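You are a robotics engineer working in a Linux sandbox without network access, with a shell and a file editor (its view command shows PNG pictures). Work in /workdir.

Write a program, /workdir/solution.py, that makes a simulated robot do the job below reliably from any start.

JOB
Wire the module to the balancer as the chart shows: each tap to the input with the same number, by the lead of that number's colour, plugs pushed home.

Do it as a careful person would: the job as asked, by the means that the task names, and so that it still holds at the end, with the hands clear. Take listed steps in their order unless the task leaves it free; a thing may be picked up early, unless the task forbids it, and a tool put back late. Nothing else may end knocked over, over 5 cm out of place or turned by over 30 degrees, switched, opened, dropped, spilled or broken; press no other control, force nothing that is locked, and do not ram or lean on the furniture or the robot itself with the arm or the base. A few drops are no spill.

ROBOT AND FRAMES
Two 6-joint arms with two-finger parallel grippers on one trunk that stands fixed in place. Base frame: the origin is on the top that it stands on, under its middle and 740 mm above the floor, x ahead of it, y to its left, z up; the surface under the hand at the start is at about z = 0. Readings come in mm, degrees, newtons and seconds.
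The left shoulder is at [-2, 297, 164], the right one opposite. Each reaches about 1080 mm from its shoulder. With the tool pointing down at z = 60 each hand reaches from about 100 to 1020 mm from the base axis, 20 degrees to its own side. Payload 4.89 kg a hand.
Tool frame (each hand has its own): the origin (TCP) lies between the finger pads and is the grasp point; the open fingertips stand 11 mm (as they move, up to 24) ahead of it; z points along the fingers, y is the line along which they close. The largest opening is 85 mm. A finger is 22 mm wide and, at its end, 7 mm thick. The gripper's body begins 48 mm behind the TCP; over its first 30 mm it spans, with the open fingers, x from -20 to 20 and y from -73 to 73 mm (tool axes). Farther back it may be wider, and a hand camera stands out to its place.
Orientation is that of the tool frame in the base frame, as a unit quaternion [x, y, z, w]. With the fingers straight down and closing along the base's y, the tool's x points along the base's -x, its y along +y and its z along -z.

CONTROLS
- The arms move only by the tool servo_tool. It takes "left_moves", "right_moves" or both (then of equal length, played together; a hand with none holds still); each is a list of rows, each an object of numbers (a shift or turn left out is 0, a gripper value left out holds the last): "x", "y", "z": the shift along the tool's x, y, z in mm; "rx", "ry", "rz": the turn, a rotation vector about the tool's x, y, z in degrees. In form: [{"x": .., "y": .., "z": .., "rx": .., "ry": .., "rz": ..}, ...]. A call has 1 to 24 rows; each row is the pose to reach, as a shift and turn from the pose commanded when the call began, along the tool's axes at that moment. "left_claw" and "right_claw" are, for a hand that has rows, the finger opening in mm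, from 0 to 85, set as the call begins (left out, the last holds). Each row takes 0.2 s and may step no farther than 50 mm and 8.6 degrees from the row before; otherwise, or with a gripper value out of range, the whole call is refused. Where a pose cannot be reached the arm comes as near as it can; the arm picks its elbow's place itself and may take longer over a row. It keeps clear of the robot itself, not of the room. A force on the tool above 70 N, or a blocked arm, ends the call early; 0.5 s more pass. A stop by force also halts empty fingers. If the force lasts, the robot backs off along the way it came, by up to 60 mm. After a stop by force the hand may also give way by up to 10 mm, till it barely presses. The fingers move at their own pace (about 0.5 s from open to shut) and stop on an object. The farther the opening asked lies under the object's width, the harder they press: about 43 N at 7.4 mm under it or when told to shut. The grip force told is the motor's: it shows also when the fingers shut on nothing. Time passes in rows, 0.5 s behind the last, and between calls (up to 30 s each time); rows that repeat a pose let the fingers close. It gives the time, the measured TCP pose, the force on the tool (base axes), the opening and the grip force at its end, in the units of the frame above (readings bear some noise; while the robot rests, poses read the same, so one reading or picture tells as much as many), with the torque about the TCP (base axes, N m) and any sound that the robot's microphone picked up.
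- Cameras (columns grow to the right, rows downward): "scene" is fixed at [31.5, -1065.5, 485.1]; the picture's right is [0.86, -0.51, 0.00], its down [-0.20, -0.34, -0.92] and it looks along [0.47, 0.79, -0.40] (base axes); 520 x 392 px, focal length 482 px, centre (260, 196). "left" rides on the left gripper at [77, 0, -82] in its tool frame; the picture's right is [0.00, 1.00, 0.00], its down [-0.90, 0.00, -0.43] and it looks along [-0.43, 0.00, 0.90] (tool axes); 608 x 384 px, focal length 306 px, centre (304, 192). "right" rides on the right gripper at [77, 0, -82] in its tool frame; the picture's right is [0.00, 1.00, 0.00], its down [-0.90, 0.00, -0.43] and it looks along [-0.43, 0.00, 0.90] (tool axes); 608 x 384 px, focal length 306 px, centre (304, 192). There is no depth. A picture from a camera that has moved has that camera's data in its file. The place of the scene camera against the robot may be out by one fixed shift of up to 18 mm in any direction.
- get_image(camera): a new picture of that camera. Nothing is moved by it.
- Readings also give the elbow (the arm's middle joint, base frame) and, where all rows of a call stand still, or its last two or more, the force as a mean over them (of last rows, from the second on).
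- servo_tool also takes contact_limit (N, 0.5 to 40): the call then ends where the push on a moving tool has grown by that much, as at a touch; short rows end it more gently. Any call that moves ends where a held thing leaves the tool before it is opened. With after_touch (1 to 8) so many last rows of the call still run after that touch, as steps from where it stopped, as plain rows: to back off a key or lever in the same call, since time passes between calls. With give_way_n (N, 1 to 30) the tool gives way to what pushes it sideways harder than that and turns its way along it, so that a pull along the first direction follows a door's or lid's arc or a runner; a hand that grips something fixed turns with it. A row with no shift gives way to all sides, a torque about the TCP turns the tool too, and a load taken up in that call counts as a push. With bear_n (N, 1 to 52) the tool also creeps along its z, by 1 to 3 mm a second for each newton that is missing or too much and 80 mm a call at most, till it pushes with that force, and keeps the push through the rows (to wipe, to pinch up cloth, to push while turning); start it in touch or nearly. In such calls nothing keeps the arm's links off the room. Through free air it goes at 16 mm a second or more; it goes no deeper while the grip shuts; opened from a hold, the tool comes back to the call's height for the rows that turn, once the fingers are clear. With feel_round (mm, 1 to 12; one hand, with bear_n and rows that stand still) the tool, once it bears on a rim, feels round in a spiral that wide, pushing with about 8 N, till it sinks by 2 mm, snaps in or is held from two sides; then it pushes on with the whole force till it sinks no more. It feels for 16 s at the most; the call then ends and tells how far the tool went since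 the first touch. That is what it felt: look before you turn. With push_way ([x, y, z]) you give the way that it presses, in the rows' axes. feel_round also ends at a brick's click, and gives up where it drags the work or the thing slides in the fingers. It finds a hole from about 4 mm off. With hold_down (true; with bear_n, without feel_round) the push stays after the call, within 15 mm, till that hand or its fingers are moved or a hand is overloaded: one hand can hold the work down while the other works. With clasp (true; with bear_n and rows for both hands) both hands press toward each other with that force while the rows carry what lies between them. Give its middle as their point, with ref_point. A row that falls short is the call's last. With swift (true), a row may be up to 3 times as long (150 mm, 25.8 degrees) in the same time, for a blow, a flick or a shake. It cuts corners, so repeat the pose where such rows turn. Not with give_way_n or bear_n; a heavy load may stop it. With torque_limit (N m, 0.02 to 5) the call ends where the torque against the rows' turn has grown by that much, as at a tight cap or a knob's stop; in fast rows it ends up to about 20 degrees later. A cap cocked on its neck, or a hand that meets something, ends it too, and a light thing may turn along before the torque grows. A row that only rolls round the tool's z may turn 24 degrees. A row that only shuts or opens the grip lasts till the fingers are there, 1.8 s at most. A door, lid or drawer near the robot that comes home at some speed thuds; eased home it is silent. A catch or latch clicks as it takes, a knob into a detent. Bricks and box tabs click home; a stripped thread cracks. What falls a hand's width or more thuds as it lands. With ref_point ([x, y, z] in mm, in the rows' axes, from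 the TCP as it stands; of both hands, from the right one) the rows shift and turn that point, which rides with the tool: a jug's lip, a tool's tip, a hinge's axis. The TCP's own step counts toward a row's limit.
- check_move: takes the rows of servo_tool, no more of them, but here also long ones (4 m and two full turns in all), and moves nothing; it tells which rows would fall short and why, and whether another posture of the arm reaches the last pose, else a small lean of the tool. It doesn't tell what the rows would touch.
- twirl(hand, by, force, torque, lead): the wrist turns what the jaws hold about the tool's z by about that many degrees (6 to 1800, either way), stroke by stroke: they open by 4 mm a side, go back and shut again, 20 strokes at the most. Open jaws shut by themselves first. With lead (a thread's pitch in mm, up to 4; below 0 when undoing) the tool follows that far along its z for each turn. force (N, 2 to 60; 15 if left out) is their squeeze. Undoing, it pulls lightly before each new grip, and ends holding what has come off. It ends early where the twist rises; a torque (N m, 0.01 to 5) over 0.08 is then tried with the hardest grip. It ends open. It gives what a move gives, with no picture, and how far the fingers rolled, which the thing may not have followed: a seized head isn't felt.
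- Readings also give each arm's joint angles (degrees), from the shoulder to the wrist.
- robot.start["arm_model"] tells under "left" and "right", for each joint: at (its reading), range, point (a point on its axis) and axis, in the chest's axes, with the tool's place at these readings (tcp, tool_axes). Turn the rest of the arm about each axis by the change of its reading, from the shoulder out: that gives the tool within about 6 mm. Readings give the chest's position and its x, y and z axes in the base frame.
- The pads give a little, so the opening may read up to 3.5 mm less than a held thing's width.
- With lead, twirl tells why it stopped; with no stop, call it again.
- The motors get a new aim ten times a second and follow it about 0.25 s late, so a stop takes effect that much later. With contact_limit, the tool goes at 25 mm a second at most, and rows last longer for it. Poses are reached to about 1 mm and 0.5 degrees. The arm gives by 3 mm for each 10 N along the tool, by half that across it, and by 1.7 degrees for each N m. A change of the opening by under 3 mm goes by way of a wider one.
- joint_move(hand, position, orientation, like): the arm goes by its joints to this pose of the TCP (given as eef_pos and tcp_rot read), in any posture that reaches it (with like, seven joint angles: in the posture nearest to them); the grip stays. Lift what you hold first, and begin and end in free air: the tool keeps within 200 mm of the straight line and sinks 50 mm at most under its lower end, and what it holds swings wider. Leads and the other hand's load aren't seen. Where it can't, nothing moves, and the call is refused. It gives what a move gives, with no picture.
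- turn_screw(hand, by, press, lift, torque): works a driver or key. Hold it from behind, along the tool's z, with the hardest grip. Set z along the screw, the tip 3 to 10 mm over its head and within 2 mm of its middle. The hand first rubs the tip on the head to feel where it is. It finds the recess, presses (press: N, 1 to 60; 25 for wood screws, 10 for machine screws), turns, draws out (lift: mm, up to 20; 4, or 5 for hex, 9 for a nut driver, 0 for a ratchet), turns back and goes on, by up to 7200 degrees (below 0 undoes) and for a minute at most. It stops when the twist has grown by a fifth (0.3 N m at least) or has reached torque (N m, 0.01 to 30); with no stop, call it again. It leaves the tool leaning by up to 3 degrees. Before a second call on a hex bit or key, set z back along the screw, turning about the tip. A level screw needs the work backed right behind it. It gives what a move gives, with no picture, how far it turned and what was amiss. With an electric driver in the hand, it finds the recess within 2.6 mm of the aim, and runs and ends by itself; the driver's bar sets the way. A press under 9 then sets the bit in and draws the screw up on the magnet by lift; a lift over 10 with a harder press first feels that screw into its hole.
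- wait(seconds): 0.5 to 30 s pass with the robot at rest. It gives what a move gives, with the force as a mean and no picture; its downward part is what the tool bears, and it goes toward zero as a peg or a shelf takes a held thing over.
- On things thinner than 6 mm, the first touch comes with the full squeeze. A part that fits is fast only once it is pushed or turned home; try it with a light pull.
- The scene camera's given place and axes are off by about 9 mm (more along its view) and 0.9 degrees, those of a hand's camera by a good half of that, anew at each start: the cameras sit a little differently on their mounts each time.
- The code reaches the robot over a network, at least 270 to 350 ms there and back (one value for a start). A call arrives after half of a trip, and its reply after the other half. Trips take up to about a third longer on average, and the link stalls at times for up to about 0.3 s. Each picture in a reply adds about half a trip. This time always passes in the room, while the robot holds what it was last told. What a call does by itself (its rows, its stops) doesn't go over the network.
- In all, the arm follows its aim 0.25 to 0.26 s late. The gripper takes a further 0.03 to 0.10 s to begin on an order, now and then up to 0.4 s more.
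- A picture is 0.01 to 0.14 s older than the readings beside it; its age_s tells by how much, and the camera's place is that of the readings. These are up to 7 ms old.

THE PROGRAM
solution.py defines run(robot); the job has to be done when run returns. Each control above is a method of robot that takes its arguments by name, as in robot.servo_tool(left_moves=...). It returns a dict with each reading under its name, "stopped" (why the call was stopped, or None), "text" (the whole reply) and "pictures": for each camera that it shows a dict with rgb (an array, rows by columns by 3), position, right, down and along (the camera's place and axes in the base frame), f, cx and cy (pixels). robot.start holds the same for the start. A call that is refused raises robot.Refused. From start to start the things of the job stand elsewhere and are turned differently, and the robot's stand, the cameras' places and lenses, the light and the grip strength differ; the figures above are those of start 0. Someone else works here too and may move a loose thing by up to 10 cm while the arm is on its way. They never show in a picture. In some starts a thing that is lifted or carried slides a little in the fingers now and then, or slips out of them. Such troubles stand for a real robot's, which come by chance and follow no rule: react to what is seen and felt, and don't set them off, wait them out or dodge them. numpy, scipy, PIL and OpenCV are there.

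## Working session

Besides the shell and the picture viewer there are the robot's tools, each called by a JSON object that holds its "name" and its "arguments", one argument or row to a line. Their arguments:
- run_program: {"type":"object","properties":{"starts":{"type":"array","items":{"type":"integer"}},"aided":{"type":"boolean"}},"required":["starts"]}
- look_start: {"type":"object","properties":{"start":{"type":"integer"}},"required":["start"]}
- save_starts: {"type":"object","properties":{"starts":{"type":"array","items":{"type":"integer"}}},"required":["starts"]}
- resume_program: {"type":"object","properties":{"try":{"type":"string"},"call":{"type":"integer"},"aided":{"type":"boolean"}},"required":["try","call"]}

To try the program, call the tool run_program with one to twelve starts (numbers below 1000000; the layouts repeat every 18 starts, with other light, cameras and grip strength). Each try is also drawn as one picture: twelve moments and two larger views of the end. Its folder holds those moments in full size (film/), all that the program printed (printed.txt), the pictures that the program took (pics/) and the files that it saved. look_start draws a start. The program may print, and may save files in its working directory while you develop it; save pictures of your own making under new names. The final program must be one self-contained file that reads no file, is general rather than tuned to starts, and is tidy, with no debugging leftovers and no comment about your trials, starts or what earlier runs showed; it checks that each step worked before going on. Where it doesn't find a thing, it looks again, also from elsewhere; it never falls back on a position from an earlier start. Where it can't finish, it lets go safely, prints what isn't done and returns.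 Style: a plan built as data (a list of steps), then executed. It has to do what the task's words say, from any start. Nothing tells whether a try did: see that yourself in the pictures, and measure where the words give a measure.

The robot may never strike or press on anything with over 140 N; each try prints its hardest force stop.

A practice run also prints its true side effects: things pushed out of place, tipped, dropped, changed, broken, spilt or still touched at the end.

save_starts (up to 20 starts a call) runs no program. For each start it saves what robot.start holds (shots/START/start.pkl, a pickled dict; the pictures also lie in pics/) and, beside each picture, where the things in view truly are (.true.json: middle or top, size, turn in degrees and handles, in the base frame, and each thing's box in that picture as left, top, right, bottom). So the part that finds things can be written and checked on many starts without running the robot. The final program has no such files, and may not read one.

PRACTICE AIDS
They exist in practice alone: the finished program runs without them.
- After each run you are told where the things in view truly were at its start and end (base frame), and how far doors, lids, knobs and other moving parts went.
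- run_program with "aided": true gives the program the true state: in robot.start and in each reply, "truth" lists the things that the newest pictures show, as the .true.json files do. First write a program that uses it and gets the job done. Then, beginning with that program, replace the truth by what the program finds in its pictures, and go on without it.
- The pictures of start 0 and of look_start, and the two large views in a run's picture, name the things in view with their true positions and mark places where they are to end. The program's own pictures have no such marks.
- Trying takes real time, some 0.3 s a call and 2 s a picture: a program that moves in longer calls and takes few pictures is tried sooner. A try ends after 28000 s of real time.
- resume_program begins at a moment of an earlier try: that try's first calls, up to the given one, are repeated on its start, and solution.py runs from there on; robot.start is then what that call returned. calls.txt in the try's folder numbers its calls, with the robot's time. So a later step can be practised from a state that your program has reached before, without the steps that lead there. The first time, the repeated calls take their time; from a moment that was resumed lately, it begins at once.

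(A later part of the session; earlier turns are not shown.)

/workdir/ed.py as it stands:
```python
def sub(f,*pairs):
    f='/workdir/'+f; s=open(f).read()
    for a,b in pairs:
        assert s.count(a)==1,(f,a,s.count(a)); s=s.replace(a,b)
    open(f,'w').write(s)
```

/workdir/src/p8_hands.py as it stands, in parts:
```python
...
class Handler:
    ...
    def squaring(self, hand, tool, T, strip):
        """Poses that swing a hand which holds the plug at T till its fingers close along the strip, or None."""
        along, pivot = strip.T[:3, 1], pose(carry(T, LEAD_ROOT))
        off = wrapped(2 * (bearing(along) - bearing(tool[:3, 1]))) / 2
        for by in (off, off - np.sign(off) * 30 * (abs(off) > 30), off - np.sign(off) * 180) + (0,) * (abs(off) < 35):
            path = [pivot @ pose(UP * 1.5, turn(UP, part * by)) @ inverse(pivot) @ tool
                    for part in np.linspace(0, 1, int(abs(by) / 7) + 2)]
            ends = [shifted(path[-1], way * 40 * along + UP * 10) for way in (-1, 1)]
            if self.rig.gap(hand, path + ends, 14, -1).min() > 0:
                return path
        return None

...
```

```bash
cd /workdir && cat src/p6*.py; cat hooks.py; cat build.py
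```

```text
# ---------------------------------------------------------------- plugs

# A plug's frame: the origin is in the middle of its body, z runs along the pin and x along the lead's boot.
BODY = np.array([7.5, 6.5, 16.0])
PIN_LENGTH, PIN_TIP, BOOT_AT = 18.0, 34.0, 8.0
PIN_POINTS = np.array([[0, 0, z] for z in np.linspace(18, 32.5, 6)])
BOOT_POINTS = np.array([[x, 0, BOOT_AT] for x in np.linspace(9, 21.5, 6)])
LEAD_ROOT = np.array([17.0, 0.0, BOOT_AT])
OUTLINE = np.vstack([Box(np.eye(4), 2 * BODY - 1.4).corners(), LEAD_ROOT, UP * PIN_TIP])
LOOK_ALIKE_TURNS = [pose(axes=turn([1, 0, 0], flip) @ turn(UP, roll)) for flip in (0, 180) for roll in (0, 90, 180, 270)]


def body_samples():
    """Points on the three faces and nine edges that an eye on the plug's positive side sees, with axis and extent."""
    cells = [(np.arange(count) + 0.5) / count * 2 - 1 for count in (4, 4, 8)]
    faces, edges = [], []
    for axis in range(3):
        grid = list(itertools.product(*(cells[k] if k != axis else [1] for k in range(3))))
        area = 4 * BODY.prod() / BODY[axis] / len(grid)
        faces += [(*np.multiply(point, BODY - 0.3), axis, area) for point in grid]
        for signs in ((1, 1), (1, -1), (-1, 1)):
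            length = 1.7 * BODY[axis] / len(cells[axis]) * (0.5 if signs == (1, 1) else 1)
            edges += [(*np.insert(np.array(signs, float), axis, 0.85 * t) * (BODY - 0.45), axis, length) for t in cells[axis]]
    return np.array(faces), np.array(edges)


FACE_SAMPLES, EDGE_SAMPLES = body_samples()


class Patch:
    """The part of a view round a point, made ready for scoring poses of a plug of one colour."""

    SIZE, SCALE, DIRECTIONS = 240, 2.0, 12

    def __init__(self, view, colour, point):
        self.view = view
        self.zoom = self.SCALE * view.depth(point) / view.f
        self.origin = self.SIZE / 2 - self.zoom * view.project(point)
        warp = np.column_stack([np.eye(2) * self.zoom, self.origin])

        def cut(image, outside=0.0, flags=cv2.INTER_LINEAR):
            return cv2.warpAffine(image.astype(np.float32), warp, (self.SIZE,) * 2, flags=flags, borderValue=outside)

        self.known_depth = cut(np.minimum(view.known_depth, 1e4), flags=cv2.INTER_NEAREST)
        red, green, blue = np.log(cut(view.rgb * (MAT_PAINT / view.mat), tuple(MAT_PAINT)) + 0.04).transpose(2, 0, 1)
        gold = np.clip(((red + green) / 2 - blue - 0.05) / 0.5, 0, 1) * np.exp(-np.maximum(np.abs(red - green - 0.15) - 0.15, 0) * 6)
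        regions = [cut(evidence(view, colour)), gold]
        self.regions = {blur: [cv2.GaussianBlur(region, (0, 0), blur * self.SCALE * k) for region, k in zip(regions, (1, 0.55))]
                        for blur in (2.4, 1.1)}
        light = cv2.GaussianBlur(cut(np.log(view.rgb + 20.0), (4.5,) * 3), (0, 0), 0.6 * self.SCALE)
        across, down = (cv2.Sobel(light, -1, *order) * (self.SCALE / 8) for order in ((1, 0), (0, 1)))
        angles = np.arange(self.DIRECTIONS) * np.pi / self.DIRECTIONS
        slopes = np.array([np.linalg.norm(np.cos(a) * down - np.sin(a) * across, axis=2) for a in angles], np.float32)
        slopes = np.maximum(slopes - np.roll(slopes, self.DIRECTIONS // 2, axis=0), 0)
        self.edges = (slopes / (slopes + 0.07)).reshape(-1, self.SIZE)

    def score(self, poses, blur, pin=1.0):
        """How well each pose fits, and what a perfect fit would get; both in square mm of the plug's outline."""
        view = self.view
        eye = np.einsum("nji,nj->ni", poses[:, :3, :3], view.eye - poses[:, :3, 3])
        toward, signs = unit(eye), np.where(eye < 0, -1.0, 1.0)[:, None]
        facing, across = np.abs(toward), np.sqrt(np.maximum(1 - toward ** 2, 0))
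        stalks = np.vstack([PIN_POINTS, BOOT_POINTS])
        local = np.concatenate([FACE_SAMPLES[:, :3] * signs, stalks + 0 * signs, EDGE_SAMPLES[:, :3] * signs], axis=1)
        axes = poses[:, :3, :3].transpose(0, 2, 1) @ view.T[:3, :3]
        middle = ((poses[:, :3, 3] - view.eye) @ view.T[:3, :3])[:, None]
        camera = (local @ axes + middle).astype(np.float32)
        pixels = camera[..., :2] / camera[..., 2:] * np.float32(view.f * self.zoom)
        pixels += (view.middle * self.zoom + self.origin).astype(np.float32)
        seen = camera[..., 2] < cv2.remap(self.known_depth, pixels, None, cv2.INTER_NEAREST) + 3

        steps, spread = -stalks / (toward[:, None] + 1e-9), BODY / (facing[:, None] + 1e-9)
        enter, leave = (steps - spread).max(axis=2), (steps + spread).min(axis=2)
        free = enter > leave
        free[:, :6] |= leave[:, :6] < 0
        face_axis, edge_axis = FACE_SAMPLES[:, 3].astype(int), EDGE_SAMPLES[:, 3].astype(int)
        weights = np.concatenate([FACE_SAMPLES[:, 4] * facing[:, face_axis],
                                  free * np.repeat(across[:, [2, 0]] * [30 * pin, 20], 6, axis=1),
                                  2.6 * EDGE_SAMPLES[:, 4] * across[:, edge_axis]], axis=1) * seen

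        slant = axes[..., :2] - middle[..., :2] * axes[..., 2:] / middle[..., 2:]
        direction = np.round(np.arctan2(slant[..., 1], slant[..., 0]) * self.DIRECTIONS / np.pi) % self.DIRECTIONS
        n = len(FACE_SAMPLES)
        pixels[:, n + 12:, 1] += direction[:, edge_axis] * self.SIZE
        own, gold = self.regions[blur]
        values = np.concatenate([cv2.remap(image, np.ascontiguousarray(part), None, cv2.INTER_LINEAR) for image, part in
                                 zip((own, gold, own, self.edges), np.split(pixels, [n, n + 6, n + 12], axis=1))], axis=1)
        along = unit(slant[:, 2]).astype(np.float32)[:, None] * self.SCALE
        aside = along[..., ::-1] * np.float32([1, -1])
        flanks = [cv2.remap(gold, pixels[:, n:n + 6] + k * aside, None, cv2.INTER_LINEAR) for k in (-3.3, -1, 1, 3.3)]
        cap = cv2.remap(gold, pixels[:, n + 5:n + 6] + along * np.float32([[0], [2.8]]), None, cv2.INTER_LINEAR)
        values[:, n:n + 6] = 0.4 * (values[:, n:n + 6] + flanks[1] + flanks[2]) - 0.5 * (flanks[0] + flanks[3]) - 0.2
        values[:, n + 5] += 1.5 * (cap[:, 0] - cap[:, 1]) - 0.7
        values[:, n + 12:] -= 0.15
        return (values * weights).sum(axis=1), 0.75 * weights.sum(axis=1)


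def climb(score, poses, spreads, tries, random):
    """Improve each pose by random steps.  Gives the poses and their scores, best first."""
    best = score(poses)
    for spread in spreads:
        children = jiggled(np.repeat(poses, tries, axis=0), spread, random).reshape(len(poses), tries, 4, 4)
        scores = score(children.reshape(-1, 4, 4)).reshape(len(poses), tries)
        better = scores.max(axis=1) > best
        poses = np.where(better[:, None, None], children[np.arange(len(poses)), scores.argmax(axis=1)], poses)
        best = np.maximum(best, scores.max(axis=1))
    order = np.argsort(-best)
    return poses[order], best[order]


def shrinking(first, last, count, shape=(1, 1, 1, 4, 4, 7)):
    return np.outer(np.geomspace(first, last, count), shape)


Fit = namedtuple("Fit", "T quality lead")


def fit_plug(views, colour, point, things, strips, holes):
    """The pose of the plug near the point, how well it fits (1 is perfect), and its lead over any other pose.

    It keeps out of the things, but its pin may be in one of the holes and its lead may be pinched in a strip."""
    random = np.random.default_rng(1)
    patches = [Patch(view, colour, point) for view in views]
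    things, strips = ([box for box in boxes if box.gap(point) < 45] for boxes in (things, strips))
    holes = holes[np.linalg.norm(holes - point, axis=1) < 50]

    def score(poses, blur=1.1):
        outline = OUTLINE @ poses[:, :3, :3].transpose(0, 2, 1) + poses[:, None, :3, 3]
        gaps = np.min([outline[..., 2]] + [thing.gap(outline) for thing in things], axis=0)
        for hole in holes:
            gaps[np.linalg.norm(outline[:, -1, :2] - hole[:2], axis=1) < 3, -1] = 0
        for strip in strips:
            gaps[strip.gap(outline[:, -2]) < 0, -2] = 0
        sunk = np.maximum(-gaps - 0.8, 0).sum(axis=1)
        return sum(patch.score(poses, blur)[0] for patch in patches) - 6 * len(patches) * sunk

    def rough(poses):
        return score(poses, 2.4)

    poses = np.tile(np.eye(4), (2500, 1, 1))
    poses[:, :3, :3] = Rotation.from_quat(random.normal(size=(2500, 4))).as_matrix()
    poses[:, :3, 3] = point + random.normal(size=(2500, 3)) * 4.5
    upright = [pose(hole + UP * BODY[2], turn(UP, yaw) @ DOWN) for hole in holes for yaw in range(0, 360, 45)]
    poses = np.concatenate([poses[np.argsort(-rough(poses))[:24]], np.reshape(upright, (-1, 4, 4))])
    poses, _ = climb(rough, poses, shrinking(4, 1.5, 6), 10, random)
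    poses = np.array([T @ change for T in poses[:3] for change in LOOK_ALIKE_TURNS] + list(poses[3:8]))
    poses, _ = climb(score, poses, shrinking(2.2, 0.7, 7), 12, random)
    poses = np.array([poses[0] @ change for change in LOOK_ALIKE_TURNS] + list(poses[1:4]))
    poses, scores = climb(score, poses, shrinking(1.2, 0.3, 9), 20, random)
    (T, *_), (best, *_) = climb(score, poses[:2], shrinking(0.6, 0.15, 8), 60, random)
    ideal = sum(patch.score(T[None], 1.1)[1][0] for patch in patches) + 150
    rival = max([s for other, s in zip(poses, scores) if angle_between(other, T) > 45], default=0)
    return Fit(T, best / ideal, (best - rival) / ideal)


PINCHED = {"pin": np.array([[0, 0, 19], [0, 0, 33]]), "top": np.array([[-7, 0, -14], [7, 0, -14], [0, 0, 8]])}


def fit_held(views, colour, tool, grip, kind):
    """The pose of a held plug in the tool's frame, starting from the grip as last known, and how well it fits."""
    random = np.random.default_rng(1)
    patches = [Patch(view, colour, carry(tool @ grip, [0, 0, 9])) for view in views]
    pinched, pin = carry(grip, PINCHED[kind]).mean(axis=0), 8.0 if kind == "top" else 1.0

    def score(grips, blur=1.1):
        points = PINCHED[kind] @ grips[:, :3, :3].transpose(0, 2, 1) + grips[:, None, :3, 3]
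        strain = 12 * (points[..., 1] ** 2).sum(axis=1) + 3 * np.linalg.norm(points.mean(axis=1) - pinched, axis=1)
        strain += 0.5 * angle_between(grips, grip)
        return sum(patch.score(tool @ grips, blur, pin)[0] for patch in patches) - pin * strain

    rolls = range(-165, 181, 15) if kind == "pin" else [0]
    grips = np.array([pose(pinched + [x, 0, z], turn([0, 1, 0], pitch)) @ pose(-pinched) @ grip @ pose(axes=turn(UP, roll))
                      for pitch in range(-48, 49, 8) for roll in rolls for x, z in ((0, 0), (-4, 0), (4, 0), (0, 4), (0, 9))])
    shape = (1, 1, 1, 3, 3, 6) if kind == "pin" else (1, 0.4, 1, 1, 4, 1)
    grips = np.concatenate([grip[None], grips[np.argsort(-score(grips, 2.4))[:9]]])
    grips, _ = climb(score, grips, shrinking(2, 0.5, 8, shape), 20, random)
    (best, *_), _ = climb(score, grips[:2], shrinking(0.6, 0.12, 9, shape), 60, random)
    found, ideal = np.sum([patch.score((tool @ best)[None], 1.1, pin) for patch in patches], axis=0)[:, 0]
    return best, found / (ideal + 100)


import pickle, time, sys
LIMIT = 3600
np.set_printoptions(precision=1, suppress=True, linewidth=200)
LOG = open('log.txt', 'w', buffering=1); STATE = dict(t=0, truth=[], n=0, calls=0, tag='')
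def log(*a): print(f"{STATE['t']:.0f}#{STATE['calls']}", *[round(float(x), 2) if isinstance(x, (float, np.floating)) else x for x in a], file=LOG)
def pack(v, tag):
    d = {k: x for k, x in v.__dict__.items() if k not in ('shares', 'known_depth', 'faces', 'rgb')}; d['png'] = cv2.imencode('.png', v.rgb)[1]; d['tag'] = tag; return d
class Spy:
    def __init__(s, robot): s.robot, s.start, s.Refused = robot, robot.start, robot.Refused
    def __getattr__(s, name):
        def call(**k):
            r = getattr(s.robot, name)(**k); STATE['calls'] += 1; STATE['t'] = r.get('t', STATE['t'])
            if r.get('truth'): STATE['truth'] = r['truth']
            if STATE['t'] > LIMIT: raise TimeoutError
            extra = [l[:230] for l in r['text'].split('\n') if l and not l.startswith(('t:', 'left_', 'right_', 'chest', 'stops so', 'hardest', 'left joints', 'right joints'))]
            if 'out of reach' in r['text']:
                with open('reach.pkl', 'ab') as f: pickle.dump(dict(t=STATE['t'], text=extra, at={h: pose(r[h + '_eef_pos'], Rotation.from_quat(r[h + '_tcp_rot']).as_matrix()) for h in HANDS}, w={h: r[h + '_grip_width'] for h in HANDS}), f)
            if name != 'get_image' and extra:
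                h = 'left' if 'left_moves' in k else 'right'
                log('   .', h[0], np.array(r[h + '_eef_pos']), 'F', r[h + '_wrist_force'], 'w', r[h + '_grip_width'], *[e.replace('the force on the tool changed by as much as was asked', 'LIMIT').split('; the commanded')[0] for e in extra])
            return r
        return call
def true_near(T, colour):
    c = carry(T, [0, 0, 9]); tr = STATE['truth']; tr = tr if isinstance(tr, list) else tr.get('things', [])
    P = [np.array(x['centre']) for x in tr if x['name'].startswith(colour + ' plug')]
    P = [p - c for p in P if distance(p, c) < 25]
    return ('true-est', P[0]) if P else ()
_look = Bench.look
def look(self, hand, T=None):
    v = _look(self, hand, T); v.n = STATE['n']; STATE['n'] += 1
    with open(f'view{v.n:03d}.pkl', 'wb') as f: pickle.dump(dict(pack(v, STATE['tag']), rows=dict(self.rows), t=STATE['t']), f)
    return v
Bench.look = look
_fit_held = fit_held
def fit_held(views, colour, tool, grip, kind):
    g, q = _fit_held(views, colour, tool, grip, kind)
    log('  held', colour, kind, [v.n for v in views], 'q', q, 'tip moved', carry(g, [0, 0, 34]) - carry(grip, [0, 0, 34]), 'deg', angle_between(g, grip), *true_near(tool @ g, colour))
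    with open('fits.pkl', 'ab') as f: pickle.dump(dict(what='held', views=[v.n for v in views], colour=colour, tool=tool, grip=grip, kind=kind, T=tool @ g, q=q), f)
    return g, q
_fit_plug = fit_plug
def fit_plug(views, colour, point, things, strips, holes):
    fit = _fit_plug(views, colour, point, things, strips, holes)
    log('  fit', colour, [v.n for v in views], fit.T[:3, 3], 'q', fit.quality, 'lead', fit.lead, 'pin z', fit.T[2, 2], 'boot z', fit.T[2, 0], 'root', min(s.gap(carry(fit.T, LEAD_ROOT)) for s in strips), *true_near(fit.T, colour))
    with open('fits.pkl', 'ab') as f: pickle.dump(dict(what='fit', views=[v.n for v in views], colour=colour, point=point, T=fit.T, q=fit.quality), f)
    return fit
_furnish = Bench.furnish
def furnish(self):
    _furnish(self); pickle.dump(dict(rows=self.rows, chart=self.chart, mounts=self.rig.mount, mat=self.rig.mat), open('bench.pkl', 'wb'))
Bench.furnish = furnish
def traced(cls, name, show=lambda *a: ()):
    f = getattr(cls, name)
    def g(self, *a):
        STATE['tag'] = name; log(name, *show(self, *a))
        try: return f(self, *a)
        except Trouble as t: log('  TROUBLE in', name, ':', t); raise
    setattr(cls, name, g)
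traced(Job, 'locate', lambda s, l: ('=====', l.colour, [k.box for k in s.open_sockets(l)], 'stuck', l.stuck, 'pinched', l.pinched)); traced(Job, 'connect'); traced(Job, 'free')
traced(Job, 'study', lambda s, l, p: (p,))
traced(Handler, 'seize', lambda s, g, T, c, co, a: (g.kind, g.hand, 'merit', g.merit, 'open', g.opening, 'slant', np.degrees(np.arccos(-g.T[2, 2])), 'wound', int(co.bend), int(wrapped(heading(T) - co.start)), 'anchor', a))
traced(Handler, 'set_on'); traced(Handler, 'brush'); traced(Handler, 'lift'); traced(Handler, 'work_free', lambda s, k, w: (w, s.rig.opening[s.hold.hand]))
traced(Handler, 'receive', lambda s, k, g: (s.plug()[:3, 3],)); traced(Handler, 'tow', lambda s, p, side: (p,)); traced(Bench, 'find_module_again')
_shut = Handler.shut
def shut(self, hand, kind): r = _shut(self, hand, kind); r or log('  shut', hand, kind, self.rig.opening[hand]); return r
Handler.shut = shut
_follow = Bench.keep_to_rings
def follow_module(self, views):
    old = self.rows['module'].copy(); r = _follow(self, views); d = (self.rows['module'] - old) * [1, 1, 57.3]
    if not r or np.abs(d).max() > 1: log('  module', r, d)
    return r
Bench.keep_to_rings = follow_module
_label = Bench.label_seen
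def label_seen(self, view):
    r = _label(self, view); log('  label', view.n, None if r is None else (r - self.rows['module']) * [1, 1, 57.3]); return r
Bench.label_seen = label_seen
_travel = Rig.travel
def travel(self, hand, goal, claw=None):
    try: return _travel(self, hand, goal, claw)
    except NoWay:
        if hand in self.loads or self.loads:
            log('  noway', hand, goal[:3, 3], 'from', self.aim[hand][:3, 3])
            with open('noway.pkl', 'ab') as f: pickle.dump(dict(t=STATE['t'], hand=hand, goal=goal, claw=claw, aim=dict(self.aim), opening=dict(self.opening), loads={h: tuple(l) for h, l in self.loads.items()}), f)
        raise
Rig.travel = travel
traced(Handler, 'hand_over'); traced(Handler, 'insert', lambda s, k: (k,)); traced(Handler, 'put_down', lambda s, p, o: (p,)); traced(Handler, 'give_up')
_press = Handler.press
def press(self, k): r = _press(self, k); log('press', k, r, 'HIGH' if r > HOME_WITHIN else 'MISSING' if r < -3.5 else ''); return r
Handler.press = press
_push = Handler.push_in
def push_in(self, home): n = self.rig.times_heard('snap'); _push(self, home); log('  pushed', self.height(home), 'snap', self.rig.times_heard('snap') - n, 'F', self.rig.force[self.hold.hand][2], 'boot', int(heading(home)), 'winding', int(self.hold.winding(self.rig.at[self.hold.hand])[0]), 'view', self.bench.look(self.hold.hand).n if self.height(home) > HOME_WITHIN else '')
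_gauge = Handler.gauge
def gauge(self, k, home): g = self.hold.grip; r = _gauge(self, k, home); log('  gauge', r, (self.hold.grip - g)[2, 3]); return r
Handler.gauge = gauge
_slacken = Handler.slacken
def slacken(self, lowest): h = self.hold.hand; F = self.rig.force[h]; _slacken(self, lowest); log('  slack from', F, 'to', self.rig.force[h], 'at', self.rig.at[h][:3, 3], 'w', self.rig.opening[h], 'view', self.bench.look(h).n)
Handler.slacken = slacken
_up = Handler.comes_up
def comes_up(self): r = _up(self); log('  comes up', r); return r
Handler.comes_up = comes_up
Handler.push_in = push_in
_run = run
def run(robot):
    try: _run(Spy(robot))
    except TimeoutError: print('dev time limit')
    finally: import resource; log('cpu', time.process_time(), 'MB', resource.getrusage(0).ru_maxrss // 1000)
def print(*a, file=None, _print=print, **k):
    if file is None:
        log('PRINT', *a)
        if not a[0].startswith('wire lead'): _print(*a)
    else: _print(*a, file=file, **k)
import sys,glob
parts=sorted(glob.glob('/workdir/src/p*.py'))+sys.argv[1:]
open('/workdir/solution.py','w').write(''.join(open(p).read() for p in parts))
```

```bash
cd /workdir && python3 - <<'E'
from ed import sub
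sub('src/p8_hands.py',("+ (0,) * (abs(off) < 35):","+ (0,) * int(abs(off) < 35):"))
E
cat ed.py; cat dv.py; cat t28.py; cat e6.py; time python3 fake.py 0
```

```text
def sub(f,*pairs):
    f='/workdir/'+f; s=open(f).read()
    for a,b in pairs:
        assert s.count(a)==1,(f,a,s.count(a)); s=s.replace(a,b)
    open(f,'w').write(s)
from lib import *
import pickle
def load(path):
    d=pickle.load(open(path,'rb')); vs=[]
    for x in d['views']:
        v=View.__new__(View); v.__dict__.update(x); vs.append(v)
        if 'png' in x: v.rgb=cv2.imdecode(x['png'],1)
    for h in HANDS:
        m=[np.median(v.rgb[:240:4,::4],axis=(0,1)) for v in vs[:13] if v.hand==h]
        for v in vs:
            if v.hand==h and not hasattr(v,'mat'): v.mat=np.median(m,axis=0)
    d['views']=vs; return d
def sheet(ims,out,cols,sc=1,labels=None):
    ims=[cv2.resize(np.ascontiguousarray(i),None,fx=sc,fy=sc,interpolation=cv2.INTER_CUBIC if sc>1 else cv2.INTER_AREA) for i in ims]
    H=max(i.shape[0] for i in ims);W=max(i.shape[1] for i in ims)
    rows=(len(ims)+cols-1)//cols
    M=np.zeros((rows*H,cols*W,3),np.uint8)
    for k,i in enumerate(ims):
        if i.ndim==2: i=np.dstack([i]*3)
        i=i.copy()
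        if labels: cv2.putText(i,str(labels[k]),(3,12),0,0.4,(255,0,255),1)
        M[k//cols*H:k//cols*H+i.shape[0],k%cols*W:k%cols*W+i.shape[1]]=i
    cv2.imwrite(out,M[...,::-1])
def ortho(v,x0,x1,y0,y1,z,res=1.0,grid=50):
    xs=np.arange(x1,x0,-res); ys=np.arange(y1,y0,-res)
    X,Y=np.meshgrid(xs,ys,indexing='ij')
    p=v.project(np.dstack([X,Y,np.full_like(X,z)])).astype(np.float32)
    im=cv2.remap(v.rgb,p[...,0],p[...,1],cv2.INTER_CUBIC)
    if grid:
        for x in range(int(np.ceil(x0/grid))*grid,int(x1),grid):
            r=int((x1-x)/res); im[min(r,len(xs)-1),::4]=(255,0,0); cv2.putText(im,str(x),(0,r),0,0.35,(255,255,0),1)
        for y in range(int(np.ceil(y0/grid))*grid,int(y1),grid):
            c=int((y1-y)/res); im[::4,min(c,len(ys)-1)]=(255,0,0); cv2.putText(im,str(y),(c,im.shape[0]-3),0,0.35,(255,255,0),1)
    return im
def draw_box(im,v,b,col=(255,0,255),sc=1):
    c=b.corners()
    for i in range(8):
        for j in range(i+1,8):
            if bin(i^j).count('1')==1:
                P=c[i]+np.linspace(0,1,12)[:,None]*(c[j]-c[i]); P=P[v.depth(P)>20]
                if len(P)>1: cv2.polylines(im,[np.round(((v.project(P)+.5)*sc-.5)*16).astype(np.int32)],False,col,1,cv2.LINE_AA,4)
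import json,glob
def truth(s):
    out=[]
    for f in sorted(glob.glob(f'/workdir/shots/{s%18}/pics/*.true.json')):
        t=json.load(open(f)); t=t if isinstance(t,list) else t['things']
        for x in t:
            if 'plug' in x['name'] and not any(distance(x['centre'],o['centre'])<3 for o in out): out.append(x)
    return out
def scatter(sets,xr,yr,size=600,step=(.1,.1)):
    im=np.full((size,size,3),235,np.uint8)
    fx=lambda x:((x-xr[0])/(xr[1]-xr[0])*(size-1)); fy=lambda y:((yr[1]-y)/(yr[1]-yr[0])*(size-1))
    for x in np.arange(np.ceil(xr[0]/step[0])*step[0],xr[1],step[0]): im[:,int(fx(x))]=200; cv2.putText(im,f'{x:.2g}' if abs(x)>1e-6 else '0',(int(fx(x)),size-3),0,.35,(0,0,0))
    for y in np.arange(np.ceil(yr[0]/step[1])*step[1],yr[1],step[1]): im[int(fy(y))]=200; cv2.putText(im,f'{y:.2g}' if abs(y)>1e-6 else '0',(0,int(fy(y))),0,.35,(0,0,0))
    for x,y,c in sets:
        X=np.clip(fx(x),0,size-2).astype(int);Y=np.clip(fy(y),0,size-2).astype(int)
        for a in (0,1):
            for b in (0,1): im[Y+a,X+b]=c
    return im
PAINT=dict(black=(0,0,0),brown=(120,70,30),red=(230,0,0),orange=(255,130,0),yellow=(220,220,0),green=(0,170,0),blue=(0,0,255),white=(255,0,255),gold=(0,230,230),mat=(130,160,190),teal=(0,110,110),grey=(140,140,140))

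def bare_rig():
    rig=Rig.__new__(Rig); rig.solids,rig.loose,rig.aside,rig.loads,rig.mat=[],[],{},{},{}; rig.random=np.random.default_rng(0)
    rig.at={h:PARKING[h][0] for h in HANDS}; rig.aim=dict(rig.at); rig.opening={h:85 for h in HANDS}; return rig
def bench_of(d):
    b=Bench(bare_rig()); b.rows=d['rows']; b.chart=d.get('chart'); b.furnish(); V=d['views']
    for h in HANDS:
        b.tables[h]=paint_table(np.median(np.vstack([v.rgb[:240:4,::4].reshape(-1,3) for v in V[:13] if v.hand==h]),axis=0))
    b.see=lambda vs:[(interpret(v,b.things(),b.tables[v.hand]),v)[1] for v in vs]
    v=b.see([v for v in V if v.tag=='chart'][:1])
    if v and b.chart is None:
        b.try_looks=lambda h,P:v
        try: b.order=b.read_chart()
        except Trouble as t: b.order=t
    return b
def groups(d):
    G={}
    for v in d['views']:
        if isinstance(v.tag,tuple): G.setdefault(v.tag[:2],[]).append(v)
    return G
def crop(v,im,P,mm=45,size=180):
    c=v.project(P); s=size/(2*mm*v.f/v.depth(P)); M=np.array([[s,0,size/2-s*c[0]],[0,s,size/2-s*c[1]]])
    return cv2.warpAffine(im,M,(size,size),flags=cv2.INTER_CUBIC),M
def show(v):
    pal=np.array([PAINT[k] for k in PAINTS]+[(200,200,200)],float)
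    return np.clip(v.shares/255.@pal+(1-v.shares.sum(2,keepdims=True)/255.)*255,0,255).astype(np.uint8)
np.set_printoptions(precision=2,suppress=True,linewidth=200)

def from_png(f,hand):
    j=json.load(open(f[:-3]+'json')); j['rgb']=cv2.imread(f)[...,::-1].copy()
    class R: at={h:np.eye(4) for h in HANDS}; opening={h:0 for h in HANDS}; mount={h:(np.eye(4),np.zeros(3)) for h in HANDS}; mat={}
    return View(hand,j,R)
def draw_plug(v,T,P=None,mm=40,size=150,im=None):
    im,M=crop(v,v.rgb if im is None else im,T[:3,3] if P is None else P,mm,size); im=im.copy()
    px=lambda Q:np.round((v.project(carry(T,np.array(Q,float)))@M[:,:2].T+M[:,2])*16).astype(np.int32)
    c=Box(np.eye(4),2*BODY).corners(); eye=carry(inverse(T),v.eye); hid=int(np.argmin(c@np.sign(eye)))
    for i in range(8):
        for j in range(i+1,8):
            if bin(i^j).count('1')==1 and hid not in(i,j): cv2.polylines(im,[px([c[i],c[j]])],False,(255,0,255),1,cv2.LINE_AA,4)
    cv2.polylines(im,[px([[0,0,16],[0,0,34]])],False,(0,255,255),1,cv2.LINE_AA,4); cv2.polylines(im,[px([[7.5,0,8],[20,0,8]])],False,(0,255,0),1,cv2.LINE_AA,4)
    return im

class Run:
        import os
        s.path=path if os.path.exists(path) else glob.glob(f'/workdir/runs/*{path}')[0]; d=pickle.load(open(s.path+'/bench.pkl','rb')); s.d=d
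        rig=bare_rig(); rig.mat=d['mat']; rig.mount=d['mounts']; s.rig=rig
        b=s.b=Bench(rig); b.rows=d['rows']; b.chart=d['chart']; b.furnish(); b.tables={h:paint_table(m) for h,m in d['mat'].items()}
        s.fits=[]
        if os.path.exists(s.path+'/fits.pkl'):
          with open(s.path+'/fits.pkl','rb') as f:
            while True:
                try: s.fits.append(pickle.load(f))
                except EOFError: break
    def view(s,n,see=True):
        x=pickle.load(open(f'{s.path}/view{n:03d}.pkl','rb')); v=View.__new__(View); v.__dict__.update(x); v.rgb=cv2.imdecode(x['png'],1); v.n=n
        v.correct(*s.rig.mount[v.hand]); v.mat=s.rig.mat[v.hand]
        if 'rows' in x and x['rows']: s.b.rows=x['rows']
        if see: interpret(v,s.b.things(),s.b.tables[v.hand])
        return v
import sys,re
from dv import *
ims=[];lab=[]
for S in (0,4,8,9,12,14,16,1,2,3,5):
    r=Run(f'015_start{S}'); L=open(r.path+'/log.txt').read()
    ns=[int(m[1]) for m in re.finditer(r'label (\d+) None',L)]; ok=len(re.findall(r'label \d+ \[',L))
    print(S,len(ns),ok,len(re.findall('module False',L)))
    if ns:
        v=r.view(ns[0],False); image = (v.rgb + 1.0) * MAT_PAINT / v.mat
        yellow = (image[..., 1] > 1.8 * image[..., 2]) & (image[..., 0] > 0.7) & (image[..., 0] < 1.45 * image[..., 1])
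        y = cv2.morphologyEx(cv2.morphologyEx(yellow.astype(np.uint8), cv2.MORPH_CLOSE, np.ones((9, 9), np.uint8)),cv2.MORPH_OPEN, np.ones((13, 13), np.uint8))
        im=v.rgb.copy(); im[cv2.morphologyEx(y,cv2.MORPH_GRADIENT,np.ones((2,2),np.uint8))>0]=(255,0,255); ims.append(im[:330,100:500]); lab.append(f'{S} v{ns[0]}')
sheet(ims[:6],'v/a.png',3,1,lab)

import os, re
KNOWN = {1:[('green',(393,-326,17))], 2:[('yellow',(228,-470,10))], 3:[('white',(449,-328,10)),('yellow',(225,-250,12))], 5:[('white',(177,-262,12))], 8:[('black',(515,317,20))], 9:[('blue',(509,-425,13))], 12:[('green',(447,-1,15))]}
_options=grasp_options
def ends_options(T,lead,leaning):
    out=[]; pin=T[:3,2]
    for y,extra in ((pin,0),(unit(pin*[1,1,0.5]),1),(unit(pin*[1,1,0]),2)):
        for lean,side,aside,depth in itertools.product((0,-12,12,-24,24,-36,36),(-1,1),(0,-3,3,-6,6),(9,5)):
            z=turn(y,lean)@frame(y,-UP)[:,0]; x=side*np.cross(y,z)
            tool=reaching(carry(T,[0,0,9])+aside*x,z,x,0); tool=backed(tool,-depth-(TIP-fingertip(50)))
            tool,by=off_the_mat(tool,58)
            if depth-by>2.5: out.append(('body',tool,58,extra+0.4*abs(aside)-0.3*(depth-by)))
    return out
def hook_options(T,lead,leaning):
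    out=[]; pin=T[:3,2]; square,upright=frame(pin,-UP)[:,0],np.degrees(np.arcsin(pin[2]))
    for roll,pitch in itertools.product((0,-12,12,-25,25,-36,36,-46,46),(0,upright,-14,14,-28,28)):
        z=turn(pin,roll)@turn(np.cross(pin,square),pitch)@square
        for along,depth,opening,aside,side in itertools.product((29,32),(3,6),(13,),(0,-2,2,-3.5,3.5),(-1,1)):
            tool=reaching(carry(T,[0,0,along]),z,side*pin,depth)@pose([0,aside,0]); tool,by=off_the_mat(tool,opening)
            held=carry(inverse(tool)@T,PIN_POINTS); hold=np.sort(np.minimum(TIP-held[:,2],5)*(np.abs(held[:,0])<11.5))[-3:]
            if hold.min()>1.2: out.append(('pin',tool,opening,0.5*abs(aside)-0.8*hold.mean()))
    return out
def run(robot):
    global grasp_options
    robot=Spy(robot); job=Job(robot); rig,bench,H=job.rig,job.bench,job.handler
    start=int(re.search(r'start_?(\d+)',os.getcwd())[1]); variant=start//18%3
    job.find_boxes(); job.read_chart(); grasp_options=ends_options
    for colour,p in KNOWN[start%18]:
      try:
        lead=[l for l in job.leads if l.colour==colour][0]; p=np.array(p,float)
        T,views=job.study(lead,p); p=T[:3,3]
        G=rank_grasps(rig,T,*clutter(views,T,colour,60),True)
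        if not G: log('no grasp'); continue
        g=G[0]; h=g.hand; rig.park(OTHER[h],[g.T,backed(g.T,48)]); rig.travel(h,backed(g.T,48),g.opening)
        log('grasp',g.kind,h,g.merit,'y',np.round(g.T[:3,1],1),'z',np.round(g.T[:3,2],1),H.approach(h,g.T,6),'width',rig.claw(h,0),rig.force[h]); bench.look(h)
        along=np.array([0,np.sign(T[1,2]),0.]); w=rig.opening[h]; tip=[0,0,fingertip(w)-6]; home=carry(rig.aim[h],tip); axes0=rig.aim[h][:3,:3]
        most=(0,30,48)[variant]; tilt=0; free=False
        for e in (5,20,35,50,65,80,50,20,50,80):
            d=along*np.cos(np.radians(e))+UP*np.sin(np.radians(e)); rec=[]
            for k in range(12):
                F=-rig.force[h]; z=rig.aim[h][:3,2]
                want=d*min(63,33/max(abs(d@z),0.1)); step=(want-F)/1.6
                if np.linalg.norm(want-F)<5 and k>2: break
                step*=min(1,7/np.linalg.norm(step)); c=carry(rig.aim[h],tip)+step
                for t in (tilt+8,tilt+4,tilt,tilt-4,tilt-8):
                    t=np.clip(t,0,min(most,e+10)); axes=turn(np.cross(along,UP),t)@axes0; goal=pose(c-axes@tip,axes)
                    if room_gap(posture(h,goal,w),[],0)[0]>0 and rig.gap(h,goal,w,-8,rig.standing(OTHER[h]))[0]>0: break
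                tilt=t; rig.line(h,goal); F=-rig.force[h]; m=carry(rig.at[h],tip)-home
                rec.append(f"{F@along:.0f},{F[2]:.0f}@{m@along:.0f},{m[2]:.0f}")
                if rig.opening[h]<w-3 or rig.opening[h]<8 or np.linalg.norm(F)<6 and np.linalg.norm(m)>40: free=True; break
            log('pull',e,'tilt',int(tilt),'w',rig.opening[h],'Fx',int(F[0]),' '.join(rec),'v',bench.look(h).n)
            if free: break
        if np.linalg.norm(F)>8: rig.line(h,shifted(rig.aim[h],-0.7*F),8)
        log('END','free' if free else 'held',rig.opening[h],rig.force[h])
        rig.claw(h,max(rig.opening[h]+9,25)); rig.line(h,shifted(rig.aim[h],UP*60),10,contact_limit=10); bench.look(h)
        f=job.study(lead,p); log('AFTER',f and f[0][:3,3])
      except Trouble as t: log('TROUBLE',t)
    job.retire()
--- seed 0 [ 276. -199.]
wire lead 3: the fingers shut to 0 mm
wire lead 1: the fingers shut to 0 mm
1443 DROP black [404. 105.  37.]
wire lead 8: its plug cannot be taken where it lies
wire lead 8: its plug cannot be taken where it lies
wire lead 8: its plug cannot be taken where it lies
wire lead 8: its plug cannot be taken where it lies
wire lead 8: its plug cannot be taken where it lies
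wire lead 8: its plug cannot be taken where it lies
wire lead 8: its plug cannot be taken where it lies
wire lead 8: its plug cannot be taken where it lies
wire lead 8: its plug cannot be taken where it lies
wire lead 8: its plug cannot be taken where it lies
wire lead 8: its plug cannot be taken where it lies
wire lead 8: its plug cannot be taken where it lies
wire lead 8: its plug cannot be taken where it lies
wire lead 8: its plug cannot be taken where it lies
wire lead 8: its plug cannot be taken where it lies
wire lead 8: its plug cannot be taken where it lies
wire lead 8: its plug cannot be taken where it lies
wire lead 8: its plug cannot be taken where it lies
wire lead 8: its plug cannot be taken where it lies
wire lead 8: its plug cannot be taken where it lies
Not done: white lead to the module, white lead to the balancer
seed 0: ok 15 t 3004 pics 421 cpu 85 {'top': 23, 'pin': 13, 'lead': 1, 'body': 3} {'DROP': 1} {'travel': 16, 'park': 6, 'study': 24, 'choose': 23, 'inspect': 5, 'insert': 10, 'connect': 49, 'meetings': 6, 'hand_over': 8, 'free': 12, 'tow': 4}
real	1m27.524s
user	1m23.938s
sys	0m2.029s
```

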